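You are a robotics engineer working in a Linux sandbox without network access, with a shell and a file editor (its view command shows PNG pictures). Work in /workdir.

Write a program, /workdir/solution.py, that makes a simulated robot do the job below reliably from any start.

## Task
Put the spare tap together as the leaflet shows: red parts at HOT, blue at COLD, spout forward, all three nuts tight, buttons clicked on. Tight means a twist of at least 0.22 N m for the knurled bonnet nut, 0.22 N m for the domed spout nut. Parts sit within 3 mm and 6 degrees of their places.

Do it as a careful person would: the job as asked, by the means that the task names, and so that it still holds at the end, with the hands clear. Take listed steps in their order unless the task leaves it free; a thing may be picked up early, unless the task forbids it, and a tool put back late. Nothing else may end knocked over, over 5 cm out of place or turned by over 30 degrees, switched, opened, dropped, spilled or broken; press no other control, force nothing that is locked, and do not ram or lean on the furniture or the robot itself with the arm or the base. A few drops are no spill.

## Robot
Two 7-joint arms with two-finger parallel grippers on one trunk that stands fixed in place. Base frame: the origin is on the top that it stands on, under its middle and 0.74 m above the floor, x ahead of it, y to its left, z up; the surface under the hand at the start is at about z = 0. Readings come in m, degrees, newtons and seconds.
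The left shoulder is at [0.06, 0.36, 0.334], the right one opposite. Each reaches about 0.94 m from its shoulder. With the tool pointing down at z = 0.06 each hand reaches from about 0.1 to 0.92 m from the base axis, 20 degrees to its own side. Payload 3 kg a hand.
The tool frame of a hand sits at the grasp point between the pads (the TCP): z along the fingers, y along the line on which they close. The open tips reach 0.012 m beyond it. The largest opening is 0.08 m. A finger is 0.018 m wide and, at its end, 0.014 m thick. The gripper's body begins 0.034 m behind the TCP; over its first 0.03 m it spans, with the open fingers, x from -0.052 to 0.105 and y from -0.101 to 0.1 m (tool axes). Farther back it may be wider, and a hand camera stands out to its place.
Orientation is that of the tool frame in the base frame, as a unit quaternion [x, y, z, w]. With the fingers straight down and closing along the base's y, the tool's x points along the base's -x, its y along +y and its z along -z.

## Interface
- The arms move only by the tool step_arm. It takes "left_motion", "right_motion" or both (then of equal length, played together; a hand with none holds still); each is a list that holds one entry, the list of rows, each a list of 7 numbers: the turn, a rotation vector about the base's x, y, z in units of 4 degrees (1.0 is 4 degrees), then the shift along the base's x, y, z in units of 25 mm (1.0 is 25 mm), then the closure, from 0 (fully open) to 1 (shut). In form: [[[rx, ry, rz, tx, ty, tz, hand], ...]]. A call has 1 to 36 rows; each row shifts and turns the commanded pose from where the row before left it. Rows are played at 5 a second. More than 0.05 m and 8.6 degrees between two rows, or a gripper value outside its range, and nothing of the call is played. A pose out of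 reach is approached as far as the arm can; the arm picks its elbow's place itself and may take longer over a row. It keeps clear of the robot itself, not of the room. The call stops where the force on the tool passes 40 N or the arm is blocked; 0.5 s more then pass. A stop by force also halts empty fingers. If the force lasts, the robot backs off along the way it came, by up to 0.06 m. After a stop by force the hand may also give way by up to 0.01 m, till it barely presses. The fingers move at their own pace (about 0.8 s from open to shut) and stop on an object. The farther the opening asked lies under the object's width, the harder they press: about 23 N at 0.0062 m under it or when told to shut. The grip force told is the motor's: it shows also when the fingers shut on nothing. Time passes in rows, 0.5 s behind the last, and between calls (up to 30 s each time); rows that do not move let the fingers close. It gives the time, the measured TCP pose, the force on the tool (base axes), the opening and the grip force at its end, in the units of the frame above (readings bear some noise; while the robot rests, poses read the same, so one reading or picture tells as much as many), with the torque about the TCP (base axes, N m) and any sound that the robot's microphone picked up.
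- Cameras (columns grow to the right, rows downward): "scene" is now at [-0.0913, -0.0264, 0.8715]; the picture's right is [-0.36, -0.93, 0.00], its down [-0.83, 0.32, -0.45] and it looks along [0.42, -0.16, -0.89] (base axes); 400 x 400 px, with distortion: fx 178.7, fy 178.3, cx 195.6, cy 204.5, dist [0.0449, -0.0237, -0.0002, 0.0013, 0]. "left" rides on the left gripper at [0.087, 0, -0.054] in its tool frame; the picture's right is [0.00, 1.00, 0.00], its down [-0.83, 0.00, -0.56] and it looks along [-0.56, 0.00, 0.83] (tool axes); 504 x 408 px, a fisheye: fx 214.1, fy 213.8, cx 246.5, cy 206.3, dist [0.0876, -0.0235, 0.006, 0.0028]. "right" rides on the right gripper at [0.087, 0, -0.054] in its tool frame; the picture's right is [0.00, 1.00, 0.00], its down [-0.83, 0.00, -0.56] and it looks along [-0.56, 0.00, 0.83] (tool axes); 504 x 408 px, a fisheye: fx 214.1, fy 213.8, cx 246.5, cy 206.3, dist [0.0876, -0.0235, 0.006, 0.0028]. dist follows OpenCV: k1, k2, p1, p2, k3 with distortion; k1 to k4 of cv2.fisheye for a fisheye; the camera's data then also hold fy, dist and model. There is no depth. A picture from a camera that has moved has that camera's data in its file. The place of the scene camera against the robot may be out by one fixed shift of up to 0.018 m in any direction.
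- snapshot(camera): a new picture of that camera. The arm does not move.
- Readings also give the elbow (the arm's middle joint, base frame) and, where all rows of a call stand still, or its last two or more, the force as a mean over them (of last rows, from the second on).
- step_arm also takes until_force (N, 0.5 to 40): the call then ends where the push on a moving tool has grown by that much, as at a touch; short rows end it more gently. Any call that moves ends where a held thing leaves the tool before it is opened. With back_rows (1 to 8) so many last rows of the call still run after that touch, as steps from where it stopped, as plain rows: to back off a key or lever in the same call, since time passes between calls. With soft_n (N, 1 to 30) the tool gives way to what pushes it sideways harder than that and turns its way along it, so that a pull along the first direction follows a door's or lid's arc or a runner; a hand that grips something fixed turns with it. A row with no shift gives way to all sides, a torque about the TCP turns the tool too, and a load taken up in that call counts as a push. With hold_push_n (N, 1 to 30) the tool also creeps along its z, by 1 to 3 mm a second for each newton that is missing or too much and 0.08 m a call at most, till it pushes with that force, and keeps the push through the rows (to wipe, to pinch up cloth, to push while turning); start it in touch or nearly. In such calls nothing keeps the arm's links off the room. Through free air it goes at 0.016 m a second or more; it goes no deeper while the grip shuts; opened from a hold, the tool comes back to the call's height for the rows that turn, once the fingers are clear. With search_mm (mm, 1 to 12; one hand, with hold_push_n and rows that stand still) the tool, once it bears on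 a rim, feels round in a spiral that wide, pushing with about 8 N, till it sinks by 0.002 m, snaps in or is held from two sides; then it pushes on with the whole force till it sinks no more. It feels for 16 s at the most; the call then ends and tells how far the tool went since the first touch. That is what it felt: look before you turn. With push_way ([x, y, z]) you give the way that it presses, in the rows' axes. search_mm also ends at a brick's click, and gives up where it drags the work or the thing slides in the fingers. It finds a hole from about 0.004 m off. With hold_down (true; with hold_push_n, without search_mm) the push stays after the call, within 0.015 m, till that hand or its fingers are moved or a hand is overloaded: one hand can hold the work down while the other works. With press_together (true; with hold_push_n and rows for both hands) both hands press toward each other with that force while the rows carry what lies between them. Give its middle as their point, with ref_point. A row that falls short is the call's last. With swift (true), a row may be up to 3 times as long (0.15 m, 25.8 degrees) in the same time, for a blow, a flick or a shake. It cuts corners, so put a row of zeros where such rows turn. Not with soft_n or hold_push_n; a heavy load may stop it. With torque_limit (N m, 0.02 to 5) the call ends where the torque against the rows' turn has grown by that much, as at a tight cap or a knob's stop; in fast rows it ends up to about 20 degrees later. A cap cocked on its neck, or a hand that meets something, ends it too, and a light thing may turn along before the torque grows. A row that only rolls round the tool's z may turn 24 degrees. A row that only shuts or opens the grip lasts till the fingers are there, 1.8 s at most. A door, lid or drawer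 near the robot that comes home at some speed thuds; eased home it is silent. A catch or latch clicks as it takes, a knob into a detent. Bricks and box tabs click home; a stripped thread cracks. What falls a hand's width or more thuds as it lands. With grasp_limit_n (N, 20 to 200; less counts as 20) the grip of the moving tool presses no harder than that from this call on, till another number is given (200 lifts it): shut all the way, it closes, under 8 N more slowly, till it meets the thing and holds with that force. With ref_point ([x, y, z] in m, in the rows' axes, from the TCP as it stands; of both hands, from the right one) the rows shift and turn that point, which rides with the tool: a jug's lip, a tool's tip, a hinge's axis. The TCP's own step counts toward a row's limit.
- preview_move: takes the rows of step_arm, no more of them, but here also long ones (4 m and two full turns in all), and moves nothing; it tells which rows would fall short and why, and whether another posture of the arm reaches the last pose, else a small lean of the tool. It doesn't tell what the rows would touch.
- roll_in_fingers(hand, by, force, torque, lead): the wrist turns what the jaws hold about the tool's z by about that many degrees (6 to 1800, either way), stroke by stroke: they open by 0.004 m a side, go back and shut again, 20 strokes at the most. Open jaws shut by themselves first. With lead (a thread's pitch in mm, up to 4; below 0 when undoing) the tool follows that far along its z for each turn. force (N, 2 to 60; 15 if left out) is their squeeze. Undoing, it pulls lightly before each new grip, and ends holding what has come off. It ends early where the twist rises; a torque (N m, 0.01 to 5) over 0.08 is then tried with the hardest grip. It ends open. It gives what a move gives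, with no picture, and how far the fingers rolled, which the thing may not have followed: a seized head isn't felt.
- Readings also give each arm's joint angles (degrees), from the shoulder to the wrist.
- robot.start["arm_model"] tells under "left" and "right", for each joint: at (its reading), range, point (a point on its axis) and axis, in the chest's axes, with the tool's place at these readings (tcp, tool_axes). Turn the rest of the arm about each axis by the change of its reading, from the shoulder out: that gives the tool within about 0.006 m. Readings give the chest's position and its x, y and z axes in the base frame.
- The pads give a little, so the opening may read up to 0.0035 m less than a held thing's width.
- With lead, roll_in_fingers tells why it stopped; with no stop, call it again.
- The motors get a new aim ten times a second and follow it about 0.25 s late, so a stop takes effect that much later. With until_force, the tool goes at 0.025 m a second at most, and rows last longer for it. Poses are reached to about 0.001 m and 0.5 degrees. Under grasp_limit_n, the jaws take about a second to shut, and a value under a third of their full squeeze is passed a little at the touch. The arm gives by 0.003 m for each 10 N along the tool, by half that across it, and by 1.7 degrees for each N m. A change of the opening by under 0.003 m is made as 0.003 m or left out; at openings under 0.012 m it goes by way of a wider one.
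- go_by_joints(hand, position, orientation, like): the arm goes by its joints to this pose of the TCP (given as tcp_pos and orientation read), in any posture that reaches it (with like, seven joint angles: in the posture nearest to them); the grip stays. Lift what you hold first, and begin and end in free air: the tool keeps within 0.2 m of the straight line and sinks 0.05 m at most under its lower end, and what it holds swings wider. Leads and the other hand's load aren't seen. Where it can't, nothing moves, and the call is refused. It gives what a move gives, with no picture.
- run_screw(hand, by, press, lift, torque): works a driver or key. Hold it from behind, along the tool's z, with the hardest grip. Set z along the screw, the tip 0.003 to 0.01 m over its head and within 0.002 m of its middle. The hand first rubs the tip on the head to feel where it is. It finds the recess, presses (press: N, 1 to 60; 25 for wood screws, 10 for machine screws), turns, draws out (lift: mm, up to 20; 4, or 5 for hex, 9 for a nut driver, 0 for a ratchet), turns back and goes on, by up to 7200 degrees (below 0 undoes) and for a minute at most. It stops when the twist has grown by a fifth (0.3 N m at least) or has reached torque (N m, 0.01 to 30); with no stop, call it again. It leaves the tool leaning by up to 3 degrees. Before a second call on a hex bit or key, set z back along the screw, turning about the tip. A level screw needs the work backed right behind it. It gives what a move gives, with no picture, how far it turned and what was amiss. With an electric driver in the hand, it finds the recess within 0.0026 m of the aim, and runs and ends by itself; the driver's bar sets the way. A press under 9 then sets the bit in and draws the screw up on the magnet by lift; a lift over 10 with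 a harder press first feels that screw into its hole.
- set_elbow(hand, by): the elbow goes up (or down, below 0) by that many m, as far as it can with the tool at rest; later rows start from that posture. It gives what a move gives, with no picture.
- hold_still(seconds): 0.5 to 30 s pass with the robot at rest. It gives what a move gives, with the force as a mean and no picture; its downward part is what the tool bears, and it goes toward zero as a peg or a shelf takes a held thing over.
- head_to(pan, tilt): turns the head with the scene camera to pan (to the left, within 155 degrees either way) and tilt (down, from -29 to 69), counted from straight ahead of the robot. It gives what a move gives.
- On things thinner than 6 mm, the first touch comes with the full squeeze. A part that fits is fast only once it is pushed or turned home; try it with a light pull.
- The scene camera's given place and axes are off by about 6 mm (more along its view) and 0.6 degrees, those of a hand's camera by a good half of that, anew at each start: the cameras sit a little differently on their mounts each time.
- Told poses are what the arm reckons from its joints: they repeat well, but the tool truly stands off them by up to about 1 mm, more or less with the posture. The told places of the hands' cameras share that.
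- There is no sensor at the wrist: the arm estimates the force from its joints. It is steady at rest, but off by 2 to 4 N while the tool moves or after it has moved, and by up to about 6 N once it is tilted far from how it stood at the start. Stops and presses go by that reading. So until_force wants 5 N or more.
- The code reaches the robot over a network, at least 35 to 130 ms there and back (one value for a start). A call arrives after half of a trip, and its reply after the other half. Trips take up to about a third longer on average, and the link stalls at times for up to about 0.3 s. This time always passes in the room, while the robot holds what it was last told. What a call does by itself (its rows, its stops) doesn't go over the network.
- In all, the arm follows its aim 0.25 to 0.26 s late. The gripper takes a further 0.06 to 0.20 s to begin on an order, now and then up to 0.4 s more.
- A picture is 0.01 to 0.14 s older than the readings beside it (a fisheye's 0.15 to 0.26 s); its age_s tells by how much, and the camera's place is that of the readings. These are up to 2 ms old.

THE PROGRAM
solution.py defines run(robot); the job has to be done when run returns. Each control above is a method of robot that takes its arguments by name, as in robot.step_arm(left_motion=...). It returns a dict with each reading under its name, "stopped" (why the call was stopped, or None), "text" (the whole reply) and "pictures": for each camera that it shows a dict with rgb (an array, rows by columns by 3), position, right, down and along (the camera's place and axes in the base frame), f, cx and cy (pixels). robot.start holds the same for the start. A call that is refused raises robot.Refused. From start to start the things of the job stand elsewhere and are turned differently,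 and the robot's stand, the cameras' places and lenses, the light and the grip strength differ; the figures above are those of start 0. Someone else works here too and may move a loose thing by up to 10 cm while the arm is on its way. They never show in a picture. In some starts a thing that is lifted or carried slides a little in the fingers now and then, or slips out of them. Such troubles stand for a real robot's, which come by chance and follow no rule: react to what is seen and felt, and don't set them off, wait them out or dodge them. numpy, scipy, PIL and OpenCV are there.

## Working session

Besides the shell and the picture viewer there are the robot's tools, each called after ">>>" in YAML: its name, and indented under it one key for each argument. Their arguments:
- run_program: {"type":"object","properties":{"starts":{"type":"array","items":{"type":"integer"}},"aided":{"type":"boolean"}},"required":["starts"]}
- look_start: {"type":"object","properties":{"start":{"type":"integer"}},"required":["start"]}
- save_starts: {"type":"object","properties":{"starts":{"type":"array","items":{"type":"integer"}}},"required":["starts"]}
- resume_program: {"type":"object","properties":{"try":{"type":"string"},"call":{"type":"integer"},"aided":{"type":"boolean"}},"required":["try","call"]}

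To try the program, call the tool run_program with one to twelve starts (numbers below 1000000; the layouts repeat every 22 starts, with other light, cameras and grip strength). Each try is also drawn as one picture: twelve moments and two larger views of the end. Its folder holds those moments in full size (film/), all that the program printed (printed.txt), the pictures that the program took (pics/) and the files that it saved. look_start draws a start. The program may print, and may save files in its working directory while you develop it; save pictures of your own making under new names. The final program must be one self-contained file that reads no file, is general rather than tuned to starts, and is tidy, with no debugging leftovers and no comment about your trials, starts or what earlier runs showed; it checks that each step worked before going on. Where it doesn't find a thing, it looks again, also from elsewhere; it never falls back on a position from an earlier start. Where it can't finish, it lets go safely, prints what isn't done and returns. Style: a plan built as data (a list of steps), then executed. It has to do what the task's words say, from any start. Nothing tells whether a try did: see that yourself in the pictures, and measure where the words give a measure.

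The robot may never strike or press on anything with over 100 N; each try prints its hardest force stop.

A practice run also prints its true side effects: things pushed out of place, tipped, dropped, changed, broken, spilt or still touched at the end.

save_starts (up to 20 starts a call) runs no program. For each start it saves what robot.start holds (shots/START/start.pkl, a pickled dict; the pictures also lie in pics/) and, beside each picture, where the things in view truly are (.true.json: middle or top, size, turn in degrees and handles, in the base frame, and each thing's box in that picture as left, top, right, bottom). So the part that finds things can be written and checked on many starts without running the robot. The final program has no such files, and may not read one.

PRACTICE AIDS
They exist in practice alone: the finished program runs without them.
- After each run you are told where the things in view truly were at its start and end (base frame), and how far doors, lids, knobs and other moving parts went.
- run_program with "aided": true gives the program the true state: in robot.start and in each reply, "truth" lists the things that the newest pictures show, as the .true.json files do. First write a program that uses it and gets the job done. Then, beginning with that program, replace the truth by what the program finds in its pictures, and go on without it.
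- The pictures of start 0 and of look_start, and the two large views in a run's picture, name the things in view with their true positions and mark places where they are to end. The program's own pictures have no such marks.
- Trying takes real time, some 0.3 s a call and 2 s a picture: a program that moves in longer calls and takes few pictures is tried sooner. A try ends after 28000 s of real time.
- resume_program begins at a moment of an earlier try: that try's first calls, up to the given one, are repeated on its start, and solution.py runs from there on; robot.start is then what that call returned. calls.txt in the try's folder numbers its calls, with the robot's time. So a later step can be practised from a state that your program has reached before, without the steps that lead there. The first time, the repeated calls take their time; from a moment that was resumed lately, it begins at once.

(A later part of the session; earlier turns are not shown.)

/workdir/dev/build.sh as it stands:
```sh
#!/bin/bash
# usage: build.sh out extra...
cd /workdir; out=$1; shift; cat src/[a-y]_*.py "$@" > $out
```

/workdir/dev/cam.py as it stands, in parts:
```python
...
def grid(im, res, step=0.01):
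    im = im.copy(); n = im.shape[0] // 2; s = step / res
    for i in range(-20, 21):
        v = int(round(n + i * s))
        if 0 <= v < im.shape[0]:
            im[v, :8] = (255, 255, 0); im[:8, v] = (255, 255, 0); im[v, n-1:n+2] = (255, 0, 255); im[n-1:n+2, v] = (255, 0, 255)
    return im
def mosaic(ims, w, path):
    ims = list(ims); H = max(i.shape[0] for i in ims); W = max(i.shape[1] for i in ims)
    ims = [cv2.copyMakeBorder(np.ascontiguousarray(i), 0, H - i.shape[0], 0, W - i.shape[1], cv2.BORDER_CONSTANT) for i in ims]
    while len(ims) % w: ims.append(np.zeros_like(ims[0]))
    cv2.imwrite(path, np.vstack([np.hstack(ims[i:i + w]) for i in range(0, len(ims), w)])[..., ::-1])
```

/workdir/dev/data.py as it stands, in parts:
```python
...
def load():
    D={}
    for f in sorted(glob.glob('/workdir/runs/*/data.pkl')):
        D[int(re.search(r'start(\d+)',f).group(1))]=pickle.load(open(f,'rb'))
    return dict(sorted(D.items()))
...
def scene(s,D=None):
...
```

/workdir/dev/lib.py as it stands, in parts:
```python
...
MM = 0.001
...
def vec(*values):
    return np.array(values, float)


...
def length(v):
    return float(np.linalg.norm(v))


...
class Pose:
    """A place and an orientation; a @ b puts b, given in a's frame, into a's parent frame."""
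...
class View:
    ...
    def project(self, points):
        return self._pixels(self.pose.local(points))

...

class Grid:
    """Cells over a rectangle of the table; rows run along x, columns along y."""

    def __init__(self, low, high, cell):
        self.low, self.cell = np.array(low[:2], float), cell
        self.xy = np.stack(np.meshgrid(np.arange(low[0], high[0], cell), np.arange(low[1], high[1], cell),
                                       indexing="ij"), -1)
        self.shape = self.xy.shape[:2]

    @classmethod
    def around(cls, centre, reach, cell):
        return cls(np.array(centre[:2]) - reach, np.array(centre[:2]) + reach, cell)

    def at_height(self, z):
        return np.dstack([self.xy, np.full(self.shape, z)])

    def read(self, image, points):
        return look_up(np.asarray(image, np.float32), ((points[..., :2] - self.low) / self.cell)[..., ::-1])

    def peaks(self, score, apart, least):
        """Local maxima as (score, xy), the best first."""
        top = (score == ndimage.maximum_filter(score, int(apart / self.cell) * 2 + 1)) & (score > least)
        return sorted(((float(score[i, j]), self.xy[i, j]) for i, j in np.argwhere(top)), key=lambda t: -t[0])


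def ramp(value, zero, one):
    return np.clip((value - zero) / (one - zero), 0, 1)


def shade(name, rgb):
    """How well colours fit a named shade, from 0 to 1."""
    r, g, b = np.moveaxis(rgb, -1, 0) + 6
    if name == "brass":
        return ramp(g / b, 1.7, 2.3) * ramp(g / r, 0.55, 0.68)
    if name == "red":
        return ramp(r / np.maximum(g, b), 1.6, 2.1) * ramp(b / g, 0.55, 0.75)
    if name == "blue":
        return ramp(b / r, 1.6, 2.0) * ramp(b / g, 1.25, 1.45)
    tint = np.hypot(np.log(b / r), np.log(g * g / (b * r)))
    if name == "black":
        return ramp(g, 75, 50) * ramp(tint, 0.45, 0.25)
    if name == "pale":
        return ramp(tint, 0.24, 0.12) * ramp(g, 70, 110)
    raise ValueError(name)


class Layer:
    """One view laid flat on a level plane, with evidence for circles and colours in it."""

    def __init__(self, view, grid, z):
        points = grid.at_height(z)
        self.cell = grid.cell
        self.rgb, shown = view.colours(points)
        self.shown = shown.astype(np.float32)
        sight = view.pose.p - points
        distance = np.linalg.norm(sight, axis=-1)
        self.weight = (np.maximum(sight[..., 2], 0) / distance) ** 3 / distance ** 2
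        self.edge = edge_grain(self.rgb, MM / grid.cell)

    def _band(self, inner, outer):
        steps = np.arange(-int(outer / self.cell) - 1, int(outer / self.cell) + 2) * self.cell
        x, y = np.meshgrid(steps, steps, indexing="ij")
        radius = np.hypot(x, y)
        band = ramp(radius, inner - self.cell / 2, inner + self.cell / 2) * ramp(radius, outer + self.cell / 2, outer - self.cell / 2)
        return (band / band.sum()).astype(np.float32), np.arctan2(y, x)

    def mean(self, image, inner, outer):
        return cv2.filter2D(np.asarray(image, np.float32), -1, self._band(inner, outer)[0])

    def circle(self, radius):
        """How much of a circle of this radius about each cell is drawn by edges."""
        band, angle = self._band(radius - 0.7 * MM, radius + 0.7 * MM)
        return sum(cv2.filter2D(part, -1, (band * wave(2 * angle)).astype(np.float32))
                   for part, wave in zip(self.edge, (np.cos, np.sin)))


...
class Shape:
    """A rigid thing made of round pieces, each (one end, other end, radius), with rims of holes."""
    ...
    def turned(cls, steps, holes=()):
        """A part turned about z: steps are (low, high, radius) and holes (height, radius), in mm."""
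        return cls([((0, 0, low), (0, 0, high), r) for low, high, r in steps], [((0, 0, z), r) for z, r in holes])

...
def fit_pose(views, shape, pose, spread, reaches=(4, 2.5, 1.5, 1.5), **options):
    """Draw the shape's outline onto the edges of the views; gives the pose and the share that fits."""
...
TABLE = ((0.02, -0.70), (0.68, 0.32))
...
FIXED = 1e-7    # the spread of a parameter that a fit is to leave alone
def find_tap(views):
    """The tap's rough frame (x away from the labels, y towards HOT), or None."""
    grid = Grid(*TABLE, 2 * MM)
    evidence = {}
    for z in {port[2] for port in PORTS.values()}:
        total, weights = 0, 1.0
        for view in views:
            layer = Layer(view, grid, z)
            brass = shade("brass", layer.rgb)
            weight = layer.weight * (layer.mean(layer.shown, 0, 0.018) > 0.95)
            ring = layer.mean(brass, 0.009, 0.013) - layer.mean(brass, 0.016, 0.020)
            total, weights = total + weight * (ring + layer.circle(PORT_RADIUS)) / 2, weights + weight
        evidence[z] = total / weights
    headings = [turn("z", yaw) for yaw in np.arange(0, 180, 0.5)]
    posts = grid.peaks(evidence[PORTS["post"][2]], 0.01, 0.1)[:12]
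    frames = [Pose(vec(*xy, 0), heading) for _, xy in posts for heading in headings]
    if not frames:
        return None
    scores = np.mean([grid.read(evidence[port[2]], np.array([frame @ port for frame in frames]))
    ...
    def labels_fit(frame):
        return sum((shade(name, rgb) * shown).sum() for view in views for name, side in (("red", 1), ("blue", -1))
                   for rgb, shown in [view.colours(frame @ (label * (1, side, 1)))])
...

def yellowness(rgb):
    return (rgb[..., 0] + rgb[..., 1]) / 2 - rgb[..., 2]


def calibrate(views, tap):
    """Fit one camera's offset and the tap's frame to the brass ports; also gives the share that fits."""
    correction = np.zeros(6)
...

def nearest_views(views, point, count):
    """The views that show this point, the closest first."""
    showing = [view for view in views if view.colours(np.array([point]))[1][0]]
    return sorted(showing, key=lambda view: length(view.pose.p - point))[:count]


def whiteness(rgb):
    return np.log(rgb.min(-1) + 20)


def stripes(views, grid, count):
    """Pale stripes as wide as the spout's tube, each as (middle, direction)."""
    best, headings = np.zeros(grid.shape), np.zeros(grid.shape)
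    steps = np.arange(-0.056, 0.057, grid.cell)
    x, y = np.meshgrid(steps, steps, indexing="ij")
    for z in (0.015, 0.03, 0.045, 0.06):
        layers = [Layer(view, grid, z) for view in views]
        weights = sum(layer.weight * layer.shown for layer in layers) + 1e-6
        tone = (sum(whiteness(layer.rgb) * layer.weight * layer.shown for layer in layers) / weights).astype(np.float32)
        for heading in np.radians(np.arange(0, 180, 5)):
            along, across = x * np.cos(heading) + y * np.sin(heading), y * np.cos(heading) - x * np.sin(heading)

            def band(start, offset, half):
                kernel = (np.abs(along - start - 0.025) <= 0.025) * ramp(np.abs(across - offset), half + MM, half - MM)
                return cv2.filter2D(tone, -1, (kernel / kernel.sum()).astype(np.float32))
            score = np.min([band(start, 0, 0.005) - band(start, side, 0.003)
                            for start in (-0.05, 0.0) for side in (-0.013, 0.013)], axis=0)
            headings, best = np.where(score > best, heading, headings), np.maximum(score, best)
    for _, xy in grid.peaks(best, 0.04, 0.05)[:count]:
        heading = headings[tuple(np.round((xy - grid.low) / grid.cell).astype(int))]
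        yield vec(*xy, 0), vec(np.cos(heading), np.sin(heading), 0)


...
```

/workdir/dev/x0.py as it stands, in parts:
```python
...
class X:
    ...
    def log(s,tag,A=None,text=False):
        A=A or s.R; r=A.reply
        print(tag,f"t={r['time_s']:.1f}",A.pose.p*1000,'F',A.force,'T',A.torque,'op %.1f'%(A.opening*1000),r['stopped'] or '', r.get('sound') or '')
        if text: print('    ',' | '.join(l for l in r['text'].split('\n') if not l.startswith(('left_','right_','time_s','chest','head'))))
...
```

View /workdir/pics/a.png

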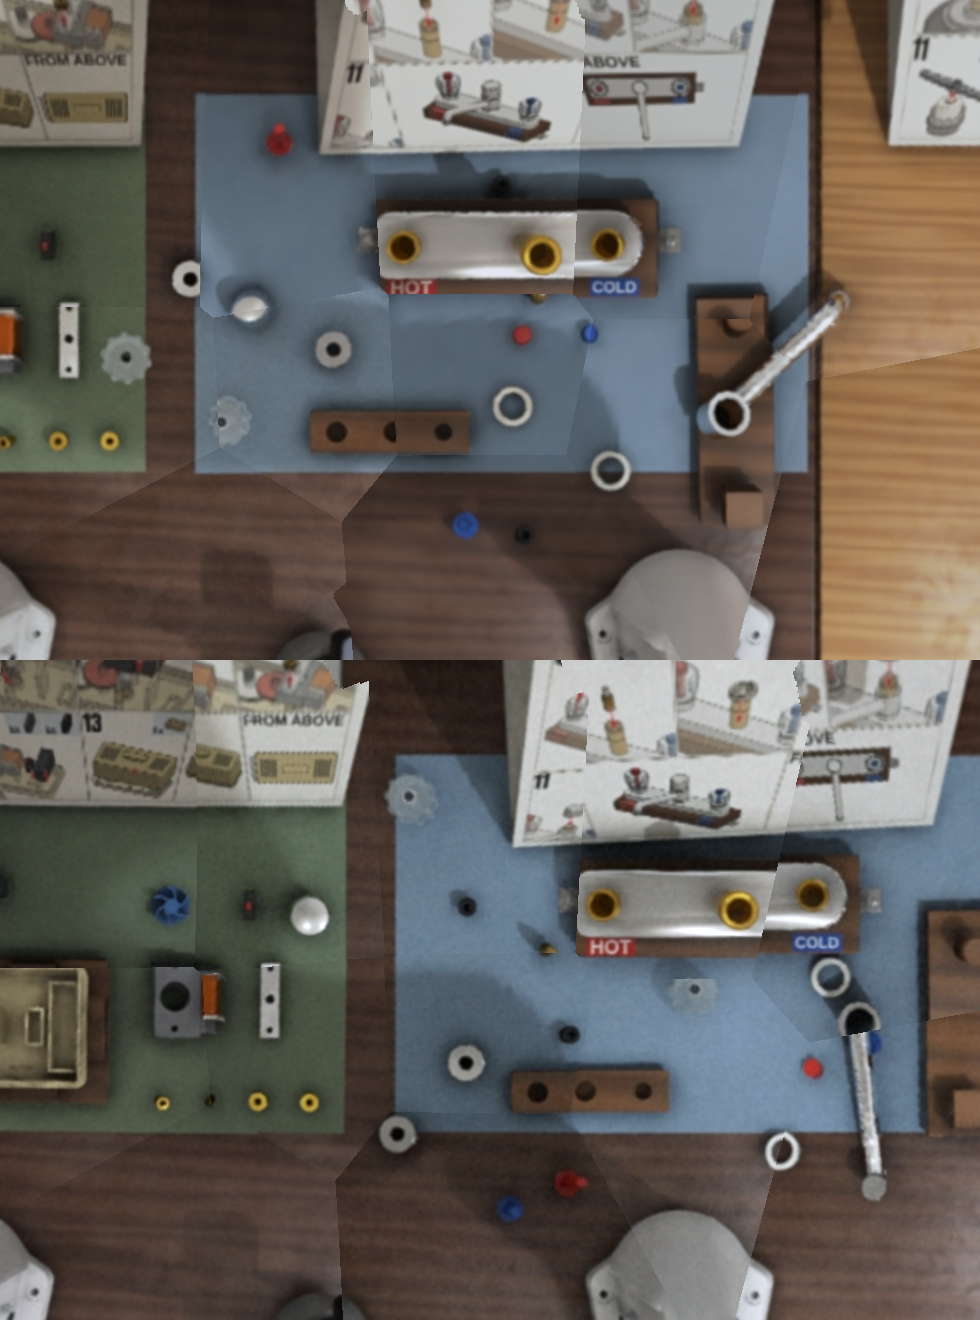

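```bash
cd /workdir && cat > dev/t11.py <<'E'
from data import *
D=load(); ims=[]
keys=['seat','red cart','blue cart','bonnet','knob','red index','blue index','diverter','ring','domed']
for s in D:
    V,tap,T,C=scene(s,D)
    for key in keys:
        t=[t for t in T if key in t['name'] and t['size'][1]<0.05 and 'bridge' not in t['name']]
        if not t: ims.append(np.zeros((110,110,3),np.uint8)); continue
        c=np.array(t[0]['centre']); W=[v for v in nearest_views(V,c,9) if v.tag=='survey']
        v=W[1]
        u=v.project(c); M=np.array([[2.5,0,(22-u[0])*2.5],[0,2.5,(22-u[1])*2.5]])
        ims.append(cv2.warpAffine(v.rgb,M,(110,110),flags=cv2.INTER_CUBIC).clip(0,255).astype(np.uint8)[::-1,::-1])
cam.mosaic(ims,10,'pics/a.png')
E
python3 dev/t11.py; python3 - <<'E'
import json,glob
for s in range(20):
    seen={}
    for f in glob.glob(f'/workdir/shots/{s}/pics/*.true.json'):
        T=json.load(open(f)); T=T if isinstance(T,list) else T.get('things',T)
        for t in T:
            if t['name']=='swivel spout': seen[0]=(t['centre'],t['yaw'],t['tilt'])
    print(s,seen)
E
```

```text
0 {0: ([0.271, -0.47, 0.026], 159.0, 16)}
1 {0: ([0.379, -0.444, 0.025], -31.0, 61)}
2 {0: ([0.276, -0.472, 0.026], 175.0, 13)}
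3 {0: ([0.32, -0.458, 0.033], 43.0, 17)}
4 {0: ([0.318, -0.424, 0.045], -114.0, 5)}
5 {0: ([0.256, -0.348, 0.029], 179.0, 14)}
6 {0: ([0.326, -0.43, 0.026], -180.0, 14)}
7 {0: ([0.253, -0.364, 0.03], 48.0, 5)}
8 {0: ([0.346, -0.378, 0.025], -152.0, 61)}
9 {0: ([0.316, -0.44, 0.052], -98.0, 0)}
10 {0: ([0.344, -0.345, 0.016], -97.0, 108)}
11 {0: ([0.243, -0.549, 0.016], 96.0, 168)}
12 {0: ([0.37, -0.397, 0.032], -67.0, 11)}
13 {0: ([0.233, -0.406, 0.027], -9.0, 13)}
14 {0: ([0.318, -0.575, 0.033], -34.0, 17)}
15 {0: ([0.274, -0.421, 0.033], -2.0, 17)}
16 {0: ([0.388, -0.324, 0.036], 131.0, 14)}
17 {0: ([0.278, -0.357, 0.032], -29.0, 18)}
18 {0: ([0.324, -0.376, 0.024], 84.0, 11)}
19 {0: ([0.3, -0.524, 0.03], 124.0, 5)}Traceback (most recent call last):
  File "/workdir/dev/t11.py", line 10, in <module>
    v=W[1]
      ~^^^
IndexError: list index out of range
```

View /workdir/pics/a.png

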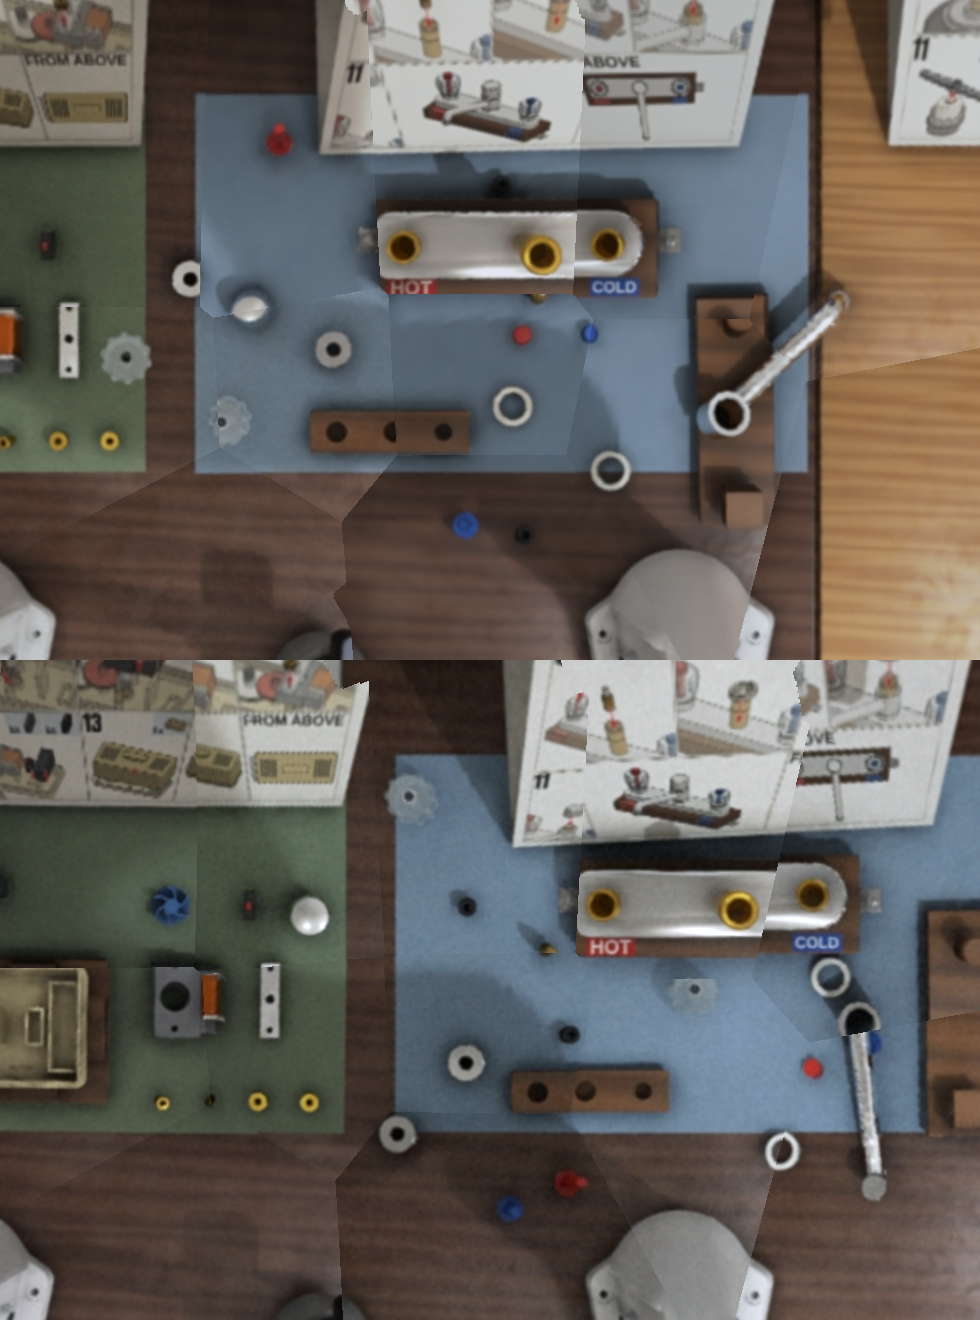

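```bash
cd /workdir && sed -i 's/nearest_views(V,c,9)/nearest_views(V,c,99)/; s/v=W\[1\]/v=W[min(1,len(W)-1)]/' dev/t11.py && python3 dev/t11.py
```

```text
(no output)
```

View /workdir/pics/a.png

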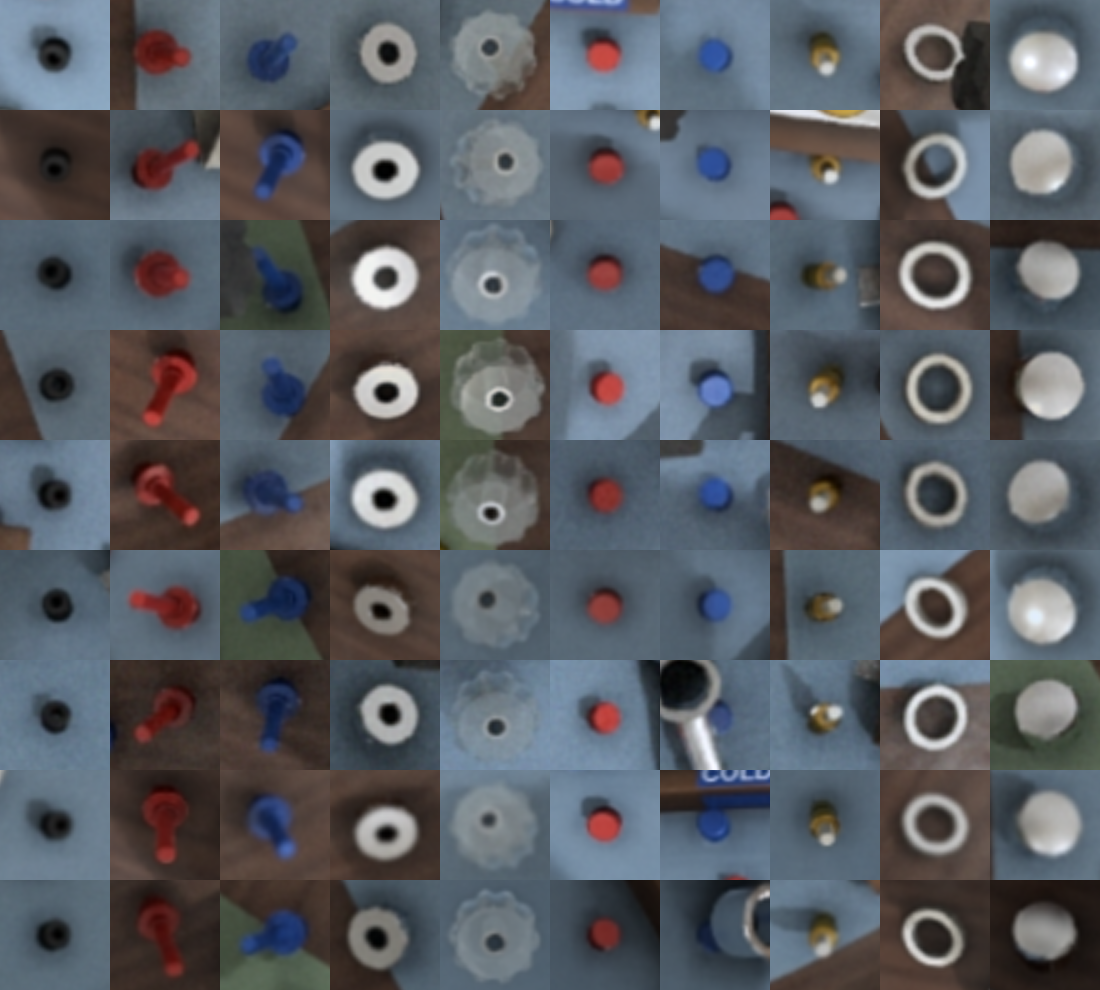

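```bash
cd /workdir && python3 - <<'E'
import re
p='src/b_view.py'; s=open(p).read()
a=s.index('def shade(name, rgb):'); b=s.index('class Layer:')
s=s[:a]+'''def brass(rgb):
    r, g, b = np.moveaxis(rgb, -1, 0) + 6
    return ramp(g / b, 1.6, 2.2) * ramp(g / r, 0.55, 0.68)


def red(rgb):
    r, g, b = np.moveaxis(rgb, -1, 0) + 6
    return ramp(r / np.maximum(g, b), 1.5, 2.1) * ramp(b / g, 0.55, 0.75)


def blue(rgb):
    r, g, b = np.moveaxis(rgb, -1, 0) + 6
    return ramp(b / r, 1.5, 2.0) * ramp(b / g, 1.2, 1.45)


def yellowness(rgb):
    return (rgb[..., 0] + rgb[..., 1]) / 2 - rgb[..., 2]


def whiteness(rgb):
    return np.log(np.minimum(np.minimum(rgb[..., 0], rgb[..., 1]), rgb[..., 2]) + 20)


def darkness(rgb):
    return -np.log(np.maximum(np.maximum(rgb[..., 0], rgb[..., 1]), rgb[..., 2]) + 20)


'''+s[b:]
open(p,'w').write(s)
p='src/c_tap.py'; s=open(p).read()
s=s.replace('''brass = shade("brass", layer.rgb)''','metal = brass(layer.rgb)').replace('layer.mean(brass,','layer.mean(metal,')
s=s.replace('''(shade(name, rgb) * shown).sum() for view in views for name, side in (("red", 1), ("blue", -1))''','''(colour(rgb) * shown).sum() for view in views for colour, side in ((red, 1), (blue, -1))''')
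s=s.replace('''

def yellowness(rgb):
    return (rgb[..., 0] + rgb[..., 1]) / 2 - rgb[..., 2]

''','')
open(p,'w').write(s)
p='src/e_spout.py'; s=open(p).read()
s=s.replace('''def whiteness(rgb):
    return np.log(rgb.min(-1) + 20)


''','')
a=s.index('def nearest_views'); b=s.index('def stripes')
nv=s[a:b]; s=s[:a]+s[b:]
open(p,'w').write(s)
p='src/b_view.py'; s=open(p).read()
s=s.replace('class Grid:',nv+'class Grid:')
open(p,'w').write(s)
E
cat > src/d_parts.py <<'E'
# ---------------------------------------------------------------- the small parts

@dataclass(frozen=True, eq=False)
class Kind:
    """A kind of part. A mark is (tone, height, band, band round it, contrast between the two), in mm."""
    name: str
    count: int
    shape: Shape
    marks: tuple


def cartridge(name, colour):
    return Kind(name, 1, Shape.turned([(0, 14, 8.5), (14, 16.5, 12.1), (16.5, 58.6, 4.4)]),
                ((colour, 15, (0, 11), (18, 22), 0.7), (colour, 55, (0, 3), (18, 22), 0.6)))


def button(name, colour):
    return Kind(name, 1, Shape.turned([(0, 9.2, 8.6)]), ((colour, 7, (0, 7), (11, 14), 0.7),))


SEAT = Kind("rubber seat", 2, Shape.turned([(0, 11, 8.7)], [(11, 3.8)]), ((darkness, 8, (0, 7), (12, 16), 0.45),))
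RED_CARTRIDGE, BLUE_CARTRIDGE = cartridge("red cartridge", red), cartridge("blue cartridge", blue)
BONNET_NUT = Kind("bonnet nut", 2, Shape.turned([(0, 15, 16.8)], [(15, 6.7)]),
                  ((whiteness, 15, (9, 15), (20, 24), 0.45), (whiteness, 15, (9, 15), (0, 4), 0.7)))
KNOB = Kind("knob", 2, Shape.turned([(0, 5, 20.4), (5, 29.4, 22.4)], [(31.9, 4.4)]),
            ((whiteness, 28, (7, 17), (28, 33), 0.17), (whiteness, 32, (6, 12), (0, 2.5), 0.4)))
RED_BUTTON, BLUE_BUTTON = button("red button", red), button("blue button", blue)
DIVERTER = Kind("diverter", 1, Shape.turned([(0, 21, 7.3), (21, 33, 3.9)]),
                ((brass, 17, (3, 7), (12, 16), 0.35), (whiteness, 33, (0, 3), (6, 9), 0.4)))
RING = Kind("bearing ring", 2, Shape.turned([(0, 7, 18.9)], [(0, 13.4), (7, 13.4)]),
            ((whiteness, 7, (14.5, 18), (21, 25), 0.45), (whiteness, 7, (14.5, 18), (0, 10), 0.45)))
DOMED_NUT = Kind("domed nut", 1, Shape.turned([(0, 19.5, 19), (19.5, 22.7, 17.2)]),
                 ((whiteness, 22, (0, 6), (22, 26), 0.45), (whiteness, 22, (9, 15), (22, 26), 0.45)))
KINDS = (SEAT, RED_CARTRIDGE, BLUE_CARTRIDGE, BONNET_NUT, KNOB, RED_BUTTON, BLUE_BUTTON, DIVERTER, RING, DOMED_NUT)


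def mark_maps(views, kinds, grid, foot=0.0):
    """For each kind, how well its marks show over each cell, from 0 to 1."""
    sums = {mark: np.zeros((2,) + grid.shape) for kind in kinds for mark in kind.marks}
    for view, height in itertools.product(views, {mark[1] for mark in sums}):
        layer = Layer(view, grid, foot + height * MM)
        weight = layer.weight * (layer.mean(layer.shown, 0, 0.02) > 0.97)
        for mark in (mark for mark in sums if mark[1] == height):
            tone, _, inside, outside, contrast = mark
            image = tone(layer.rgb)
            step = layer.mean(image, *vec(*inside) * MM) - layer.mean(image, *vec(*outside) * MM)
            sums[mark] += weight * np.clip(step / contrast, -0.3, 1), weight
    return {kind: np.min([sums[mark][0] / (sums[mark][1] + 0.5) for mark in kind.marks], axis=0) for kind in kinds}
E
dev/build.sh dev/lib.py; cat > dev/t12.py <<'E'
from data import *
D=load()
KEY=dict(zip(KINDS,['rubber valve seat','red cart','blue cart','bonnet','acrylic knob','red index','blue index','diverter','bearing ring','domed']))
def true_xy(T,k):
    out=[]
    for t in T:
        if KEY[k] in t['name'] and all(length(np.array(t['centre'][:2])-o)>0.005 for o in out): out.append(np.array(t['centre'][:2]))
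    return out
if __name__=='__main__':
  for s in D:
    V,tap,T,C=scene(s,D); W=[v for v in V if v.tag=='survey']; g=Grid(*TABLE,0.002); t0=time.time()
    M=mark_maps(W,KINDS,g); print('start',s,round(time.time()-t0,1))
    for k in KINDS:
        tr=true_xy(T,k); out=[]
        for sc,xy in g.peaks(M[k],0.012,0.3)[:7]:
            ok=any(length(xy-t)<0.006 for t in tr)
            near=min(T,key=lambda t:length(np.array(t['centre'][:2])-xy)); nm=near['name'].split()[-1][:5] if length(np.array(near['centre'][:2])-xy)<0.02 else '%.2f,%.2f'%tuple(xy)
            P,sh=fit_pose(nearest_views(W,vec(*xy,0),4),k.shape,Pose(vec(*xy,0)),[.003,.003]+[FIXED]*4,(2.5,1.5))
            out.append(f"{'*' if ok else nm+':'}{sc*100:.0f}/{sh*100:.0f}")
        print(f'  {k.name[:9]:9s}',len(tr),' '.join(out))
E
python3 dev/t12.py 2>&1 | head -60
```

```text
start 1 6.4
  rubber se 2 holde:99/25 seat:99/13 0.25,-0.01:99/30 *99/14 0.25,-0.12:98/25 ring:98/12 0.33,-0.49:96/13
  red cartr 1 *99/39
  blue cart 1 *98/39 butto:32/10
  bonnet nu 2 *99/57 *98/54 ring:65/28 0.05,0.28:41/13 0.54,-0.61:34/9 0.52,-0.20:34/13 0.33,-0.50:33/15
  knob      2 *98/33 *98/24 0.55,0.28:90/16 0.54,-0.05:87/16 0.33,-0.50:83/14 spout:82/10 0.40,-0.43:80/11
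  red butto 1 *88/37 cartr:88/17 0.39,-0.11:40/21 0.39,-0.09:39/17
  blue butt 1 *97/39 cartr:89/14 0.39,-0.30:32/21
  diverter  1 *35/45
  bearing r 2 *98/55 *96/53 nut:60/16 nut:45/16 0.55,-0.63:34/12 0.52,-0.21:34/10 0.33,-0.50:33/12
  domed nut 1 *99/29 0.54,-0.58:96/10 0.11,0.32:91/9 0.53,-0.15:87/10 0.07,0.28:86/15 0.45,-0.24:86/10 0.54,0.19:86/12
start 3 6.4
  rubber se 2 0.25,-0.01:99/29 holde:98/22 ring:98/18 0.25,-0.13:97/23 *97/38 ring:97/13 nut:96/15
  red cartr 1 *98/32 butto:39/9
  blue cart 1 *87/31
  bonnet nu 2 *99/52 *99/48 ring:48/25 0.54,-0.61:37/14 0.54,-0.63:35/16 0.52,-0.22:33/14 0.33,0.32:33/16
  knob      2 *99/26 *99/31 0.55,0.28:88/13 0.54,-0.05:76/12 0.28,-0.44:74/10 0.54,-0.60:73/13 0.68,0.24:72/8
  red butto 1 *98/42 cartr:94/18 0.39,-0.11:40/25 0.39,-0.10:39/22
  blue butt 1 *87/40 cartr:84/18 0.39,-0.30:32/22
  diverter  1 *31/37
  bearing r 2 *99/58 *98/57 nut:65/14 nut:56/13 rest:48/15 0.55,-0.63:36/13 0.55,-0.61:33/12
  domed nut 1 *98/33 0.54,-0.58:96/13 0.07,0.27:95/18 0.45,-0.24:88/9 0.54,0.19:87/13 0.11,0.32:85/7 0.53,-0.16:85/11
start 4 6.1
  rubber se 2 0.25,-0.07:99/24 ring:99/11 holde:99/24 0.25,0.04:99/27 *99/19 ring:98/11 *98/25
  red cartr 1 *99/32 butto:46/9
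  blue cart 1 *98/14 butto:36/8
  bonnet nu 2 *98/44 *98/51 ring:72/22 0.05,0.28:48/13 0.36,-0.46:38/9 knob:34/14 0.54,-0.56:34/14
  knob      2 *98/26 *98/30 0.62,-0.53:76/8 0.41,-0.26:75/13 ring:75/15 0.03,0.29:74/12 spout:73/12
  red butto 1 *98/46 cartr:97/12 0.39,-0.06:40/19 0.39,-0.04:39/21
  blue butt 1 *98/42 cartr:94/13 0.39,-0.26:39/17 0.39,-0.25:32/23
  diverter  1 
  bearing r 2 *98/53 *98/54 nut:68/16 0.63,-0.53:46/11 0.55,-0.58:32/12 0.55,-0.56:32/12 0.14,-0.16:30/14
  domed nut 1 0.54,-0.53:97/11 *97/16 0.07,0.27:95/13 0.11,0.31:95/9 0.52,-0.12:94/11 0.46,-0.24:86/11 0.66,0.02:84/8
start 7 6.8
  rubber se 2 holde:99/20 0.25,-0.02:99/25 seat:99/16 seat:98/19 0.25,-0.13:98/24 ring:98/15 ring:98/8
  red cartr 1 *91/16 butto:47/10 0.40,-0.11:38/19
  blue cart 1 *98/30 butto:31/11
  bonnet nu 2 *98/54 *98/52 0.05,0.28:36/18 0.14,0.11:34/12 0.54,-0.61:34/14 0.16,0.08:34/11 0.05,-0.28:33/14
  knob      2 *99/34 *98/24 0.54,0.28:87/12 0.59,0.05:86/11 0.64,0.04:84/19 0.55,0.18:72/9 0.03,0.29:70/14
  red butto 1 *90/34 cartr:73/17 0.39,-0.11:41/24 0.39,-0.09:36/20
  blue butt 1 *96/32 cartr:89/16
  diverter  1 *43/39
  bearing r 2 *98/45 *95/46 nut:69/13 nut:61/15 0.60,0.04:42/14 0.55,-0.63:36/15 0.55,-0.61:34/16
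  domed nut 1 nut:99/11 0.53,-0.58:96/14 0.07,0.27:95/13 0.52,-0.09:93/15 0.11,0.32:91/7 0.52,-0.25:88/16 0.52,-0.30:85/15
start 8 7.1
  rubber se 2 ring:99/14 0.25,-0.07:99/22 holde:99/25 0.25,0.04:98/28 ring:98/14 *98/11 *98/11
  red cartr 1 *98/32
  blue cart 1 *99/25 butto:33/10
  bonnet nu 2 *99/46 *98/53 ring:56/23 0.05,0.28:41/17 0.54,-0.56:38/13 0.62,-0.53:37/12 0.32,0.15:35/12
  knob      2 *99/33 *98/33 0.35,-0.42:81/13 rest:78/10 0.61,-0.53:77/11 0.54,-0.55:75/10 0.68,0.07:73/20
  red butto 1 *98/31 cartr:74/13 0.39,-0.06:44/19 0.39,-0.04:41/20
  blue butt 1 *98/28 cartr:89/17
  diverter  1 *72/38
  bearing r 2 *99/55 *98/52 nut:64/13 nut:61/12 0.62,-0.53:51/11 0.68,0.03:36/14 0.55,-0.58:34/13
  domed nut 1 *98/14 0.54,-0.53:97/15 0.07,0.27:95/13 0.11,0.32:95/9 knob:90/13 0.54,0.24:88/11 0.45,-0.25:86/12
start 10 7.0
  rubber se 2 holde:99/20 0.25,-0.01:99/25 *99/12 0.25,-0.12:98/20 ring:98/14 nut:96/20 0.41,-0.36:94/14
  red cartr 1 *99/34 butto:50/10
  blue cart 1 *96/20
  bonnet nu 2 *98/48 *97/42 0.41,-0.37:54/22 ring:51/18 0.05,0.28:37/17 0.44,-0.37:36/10 0.54,-0.61:36/13
```

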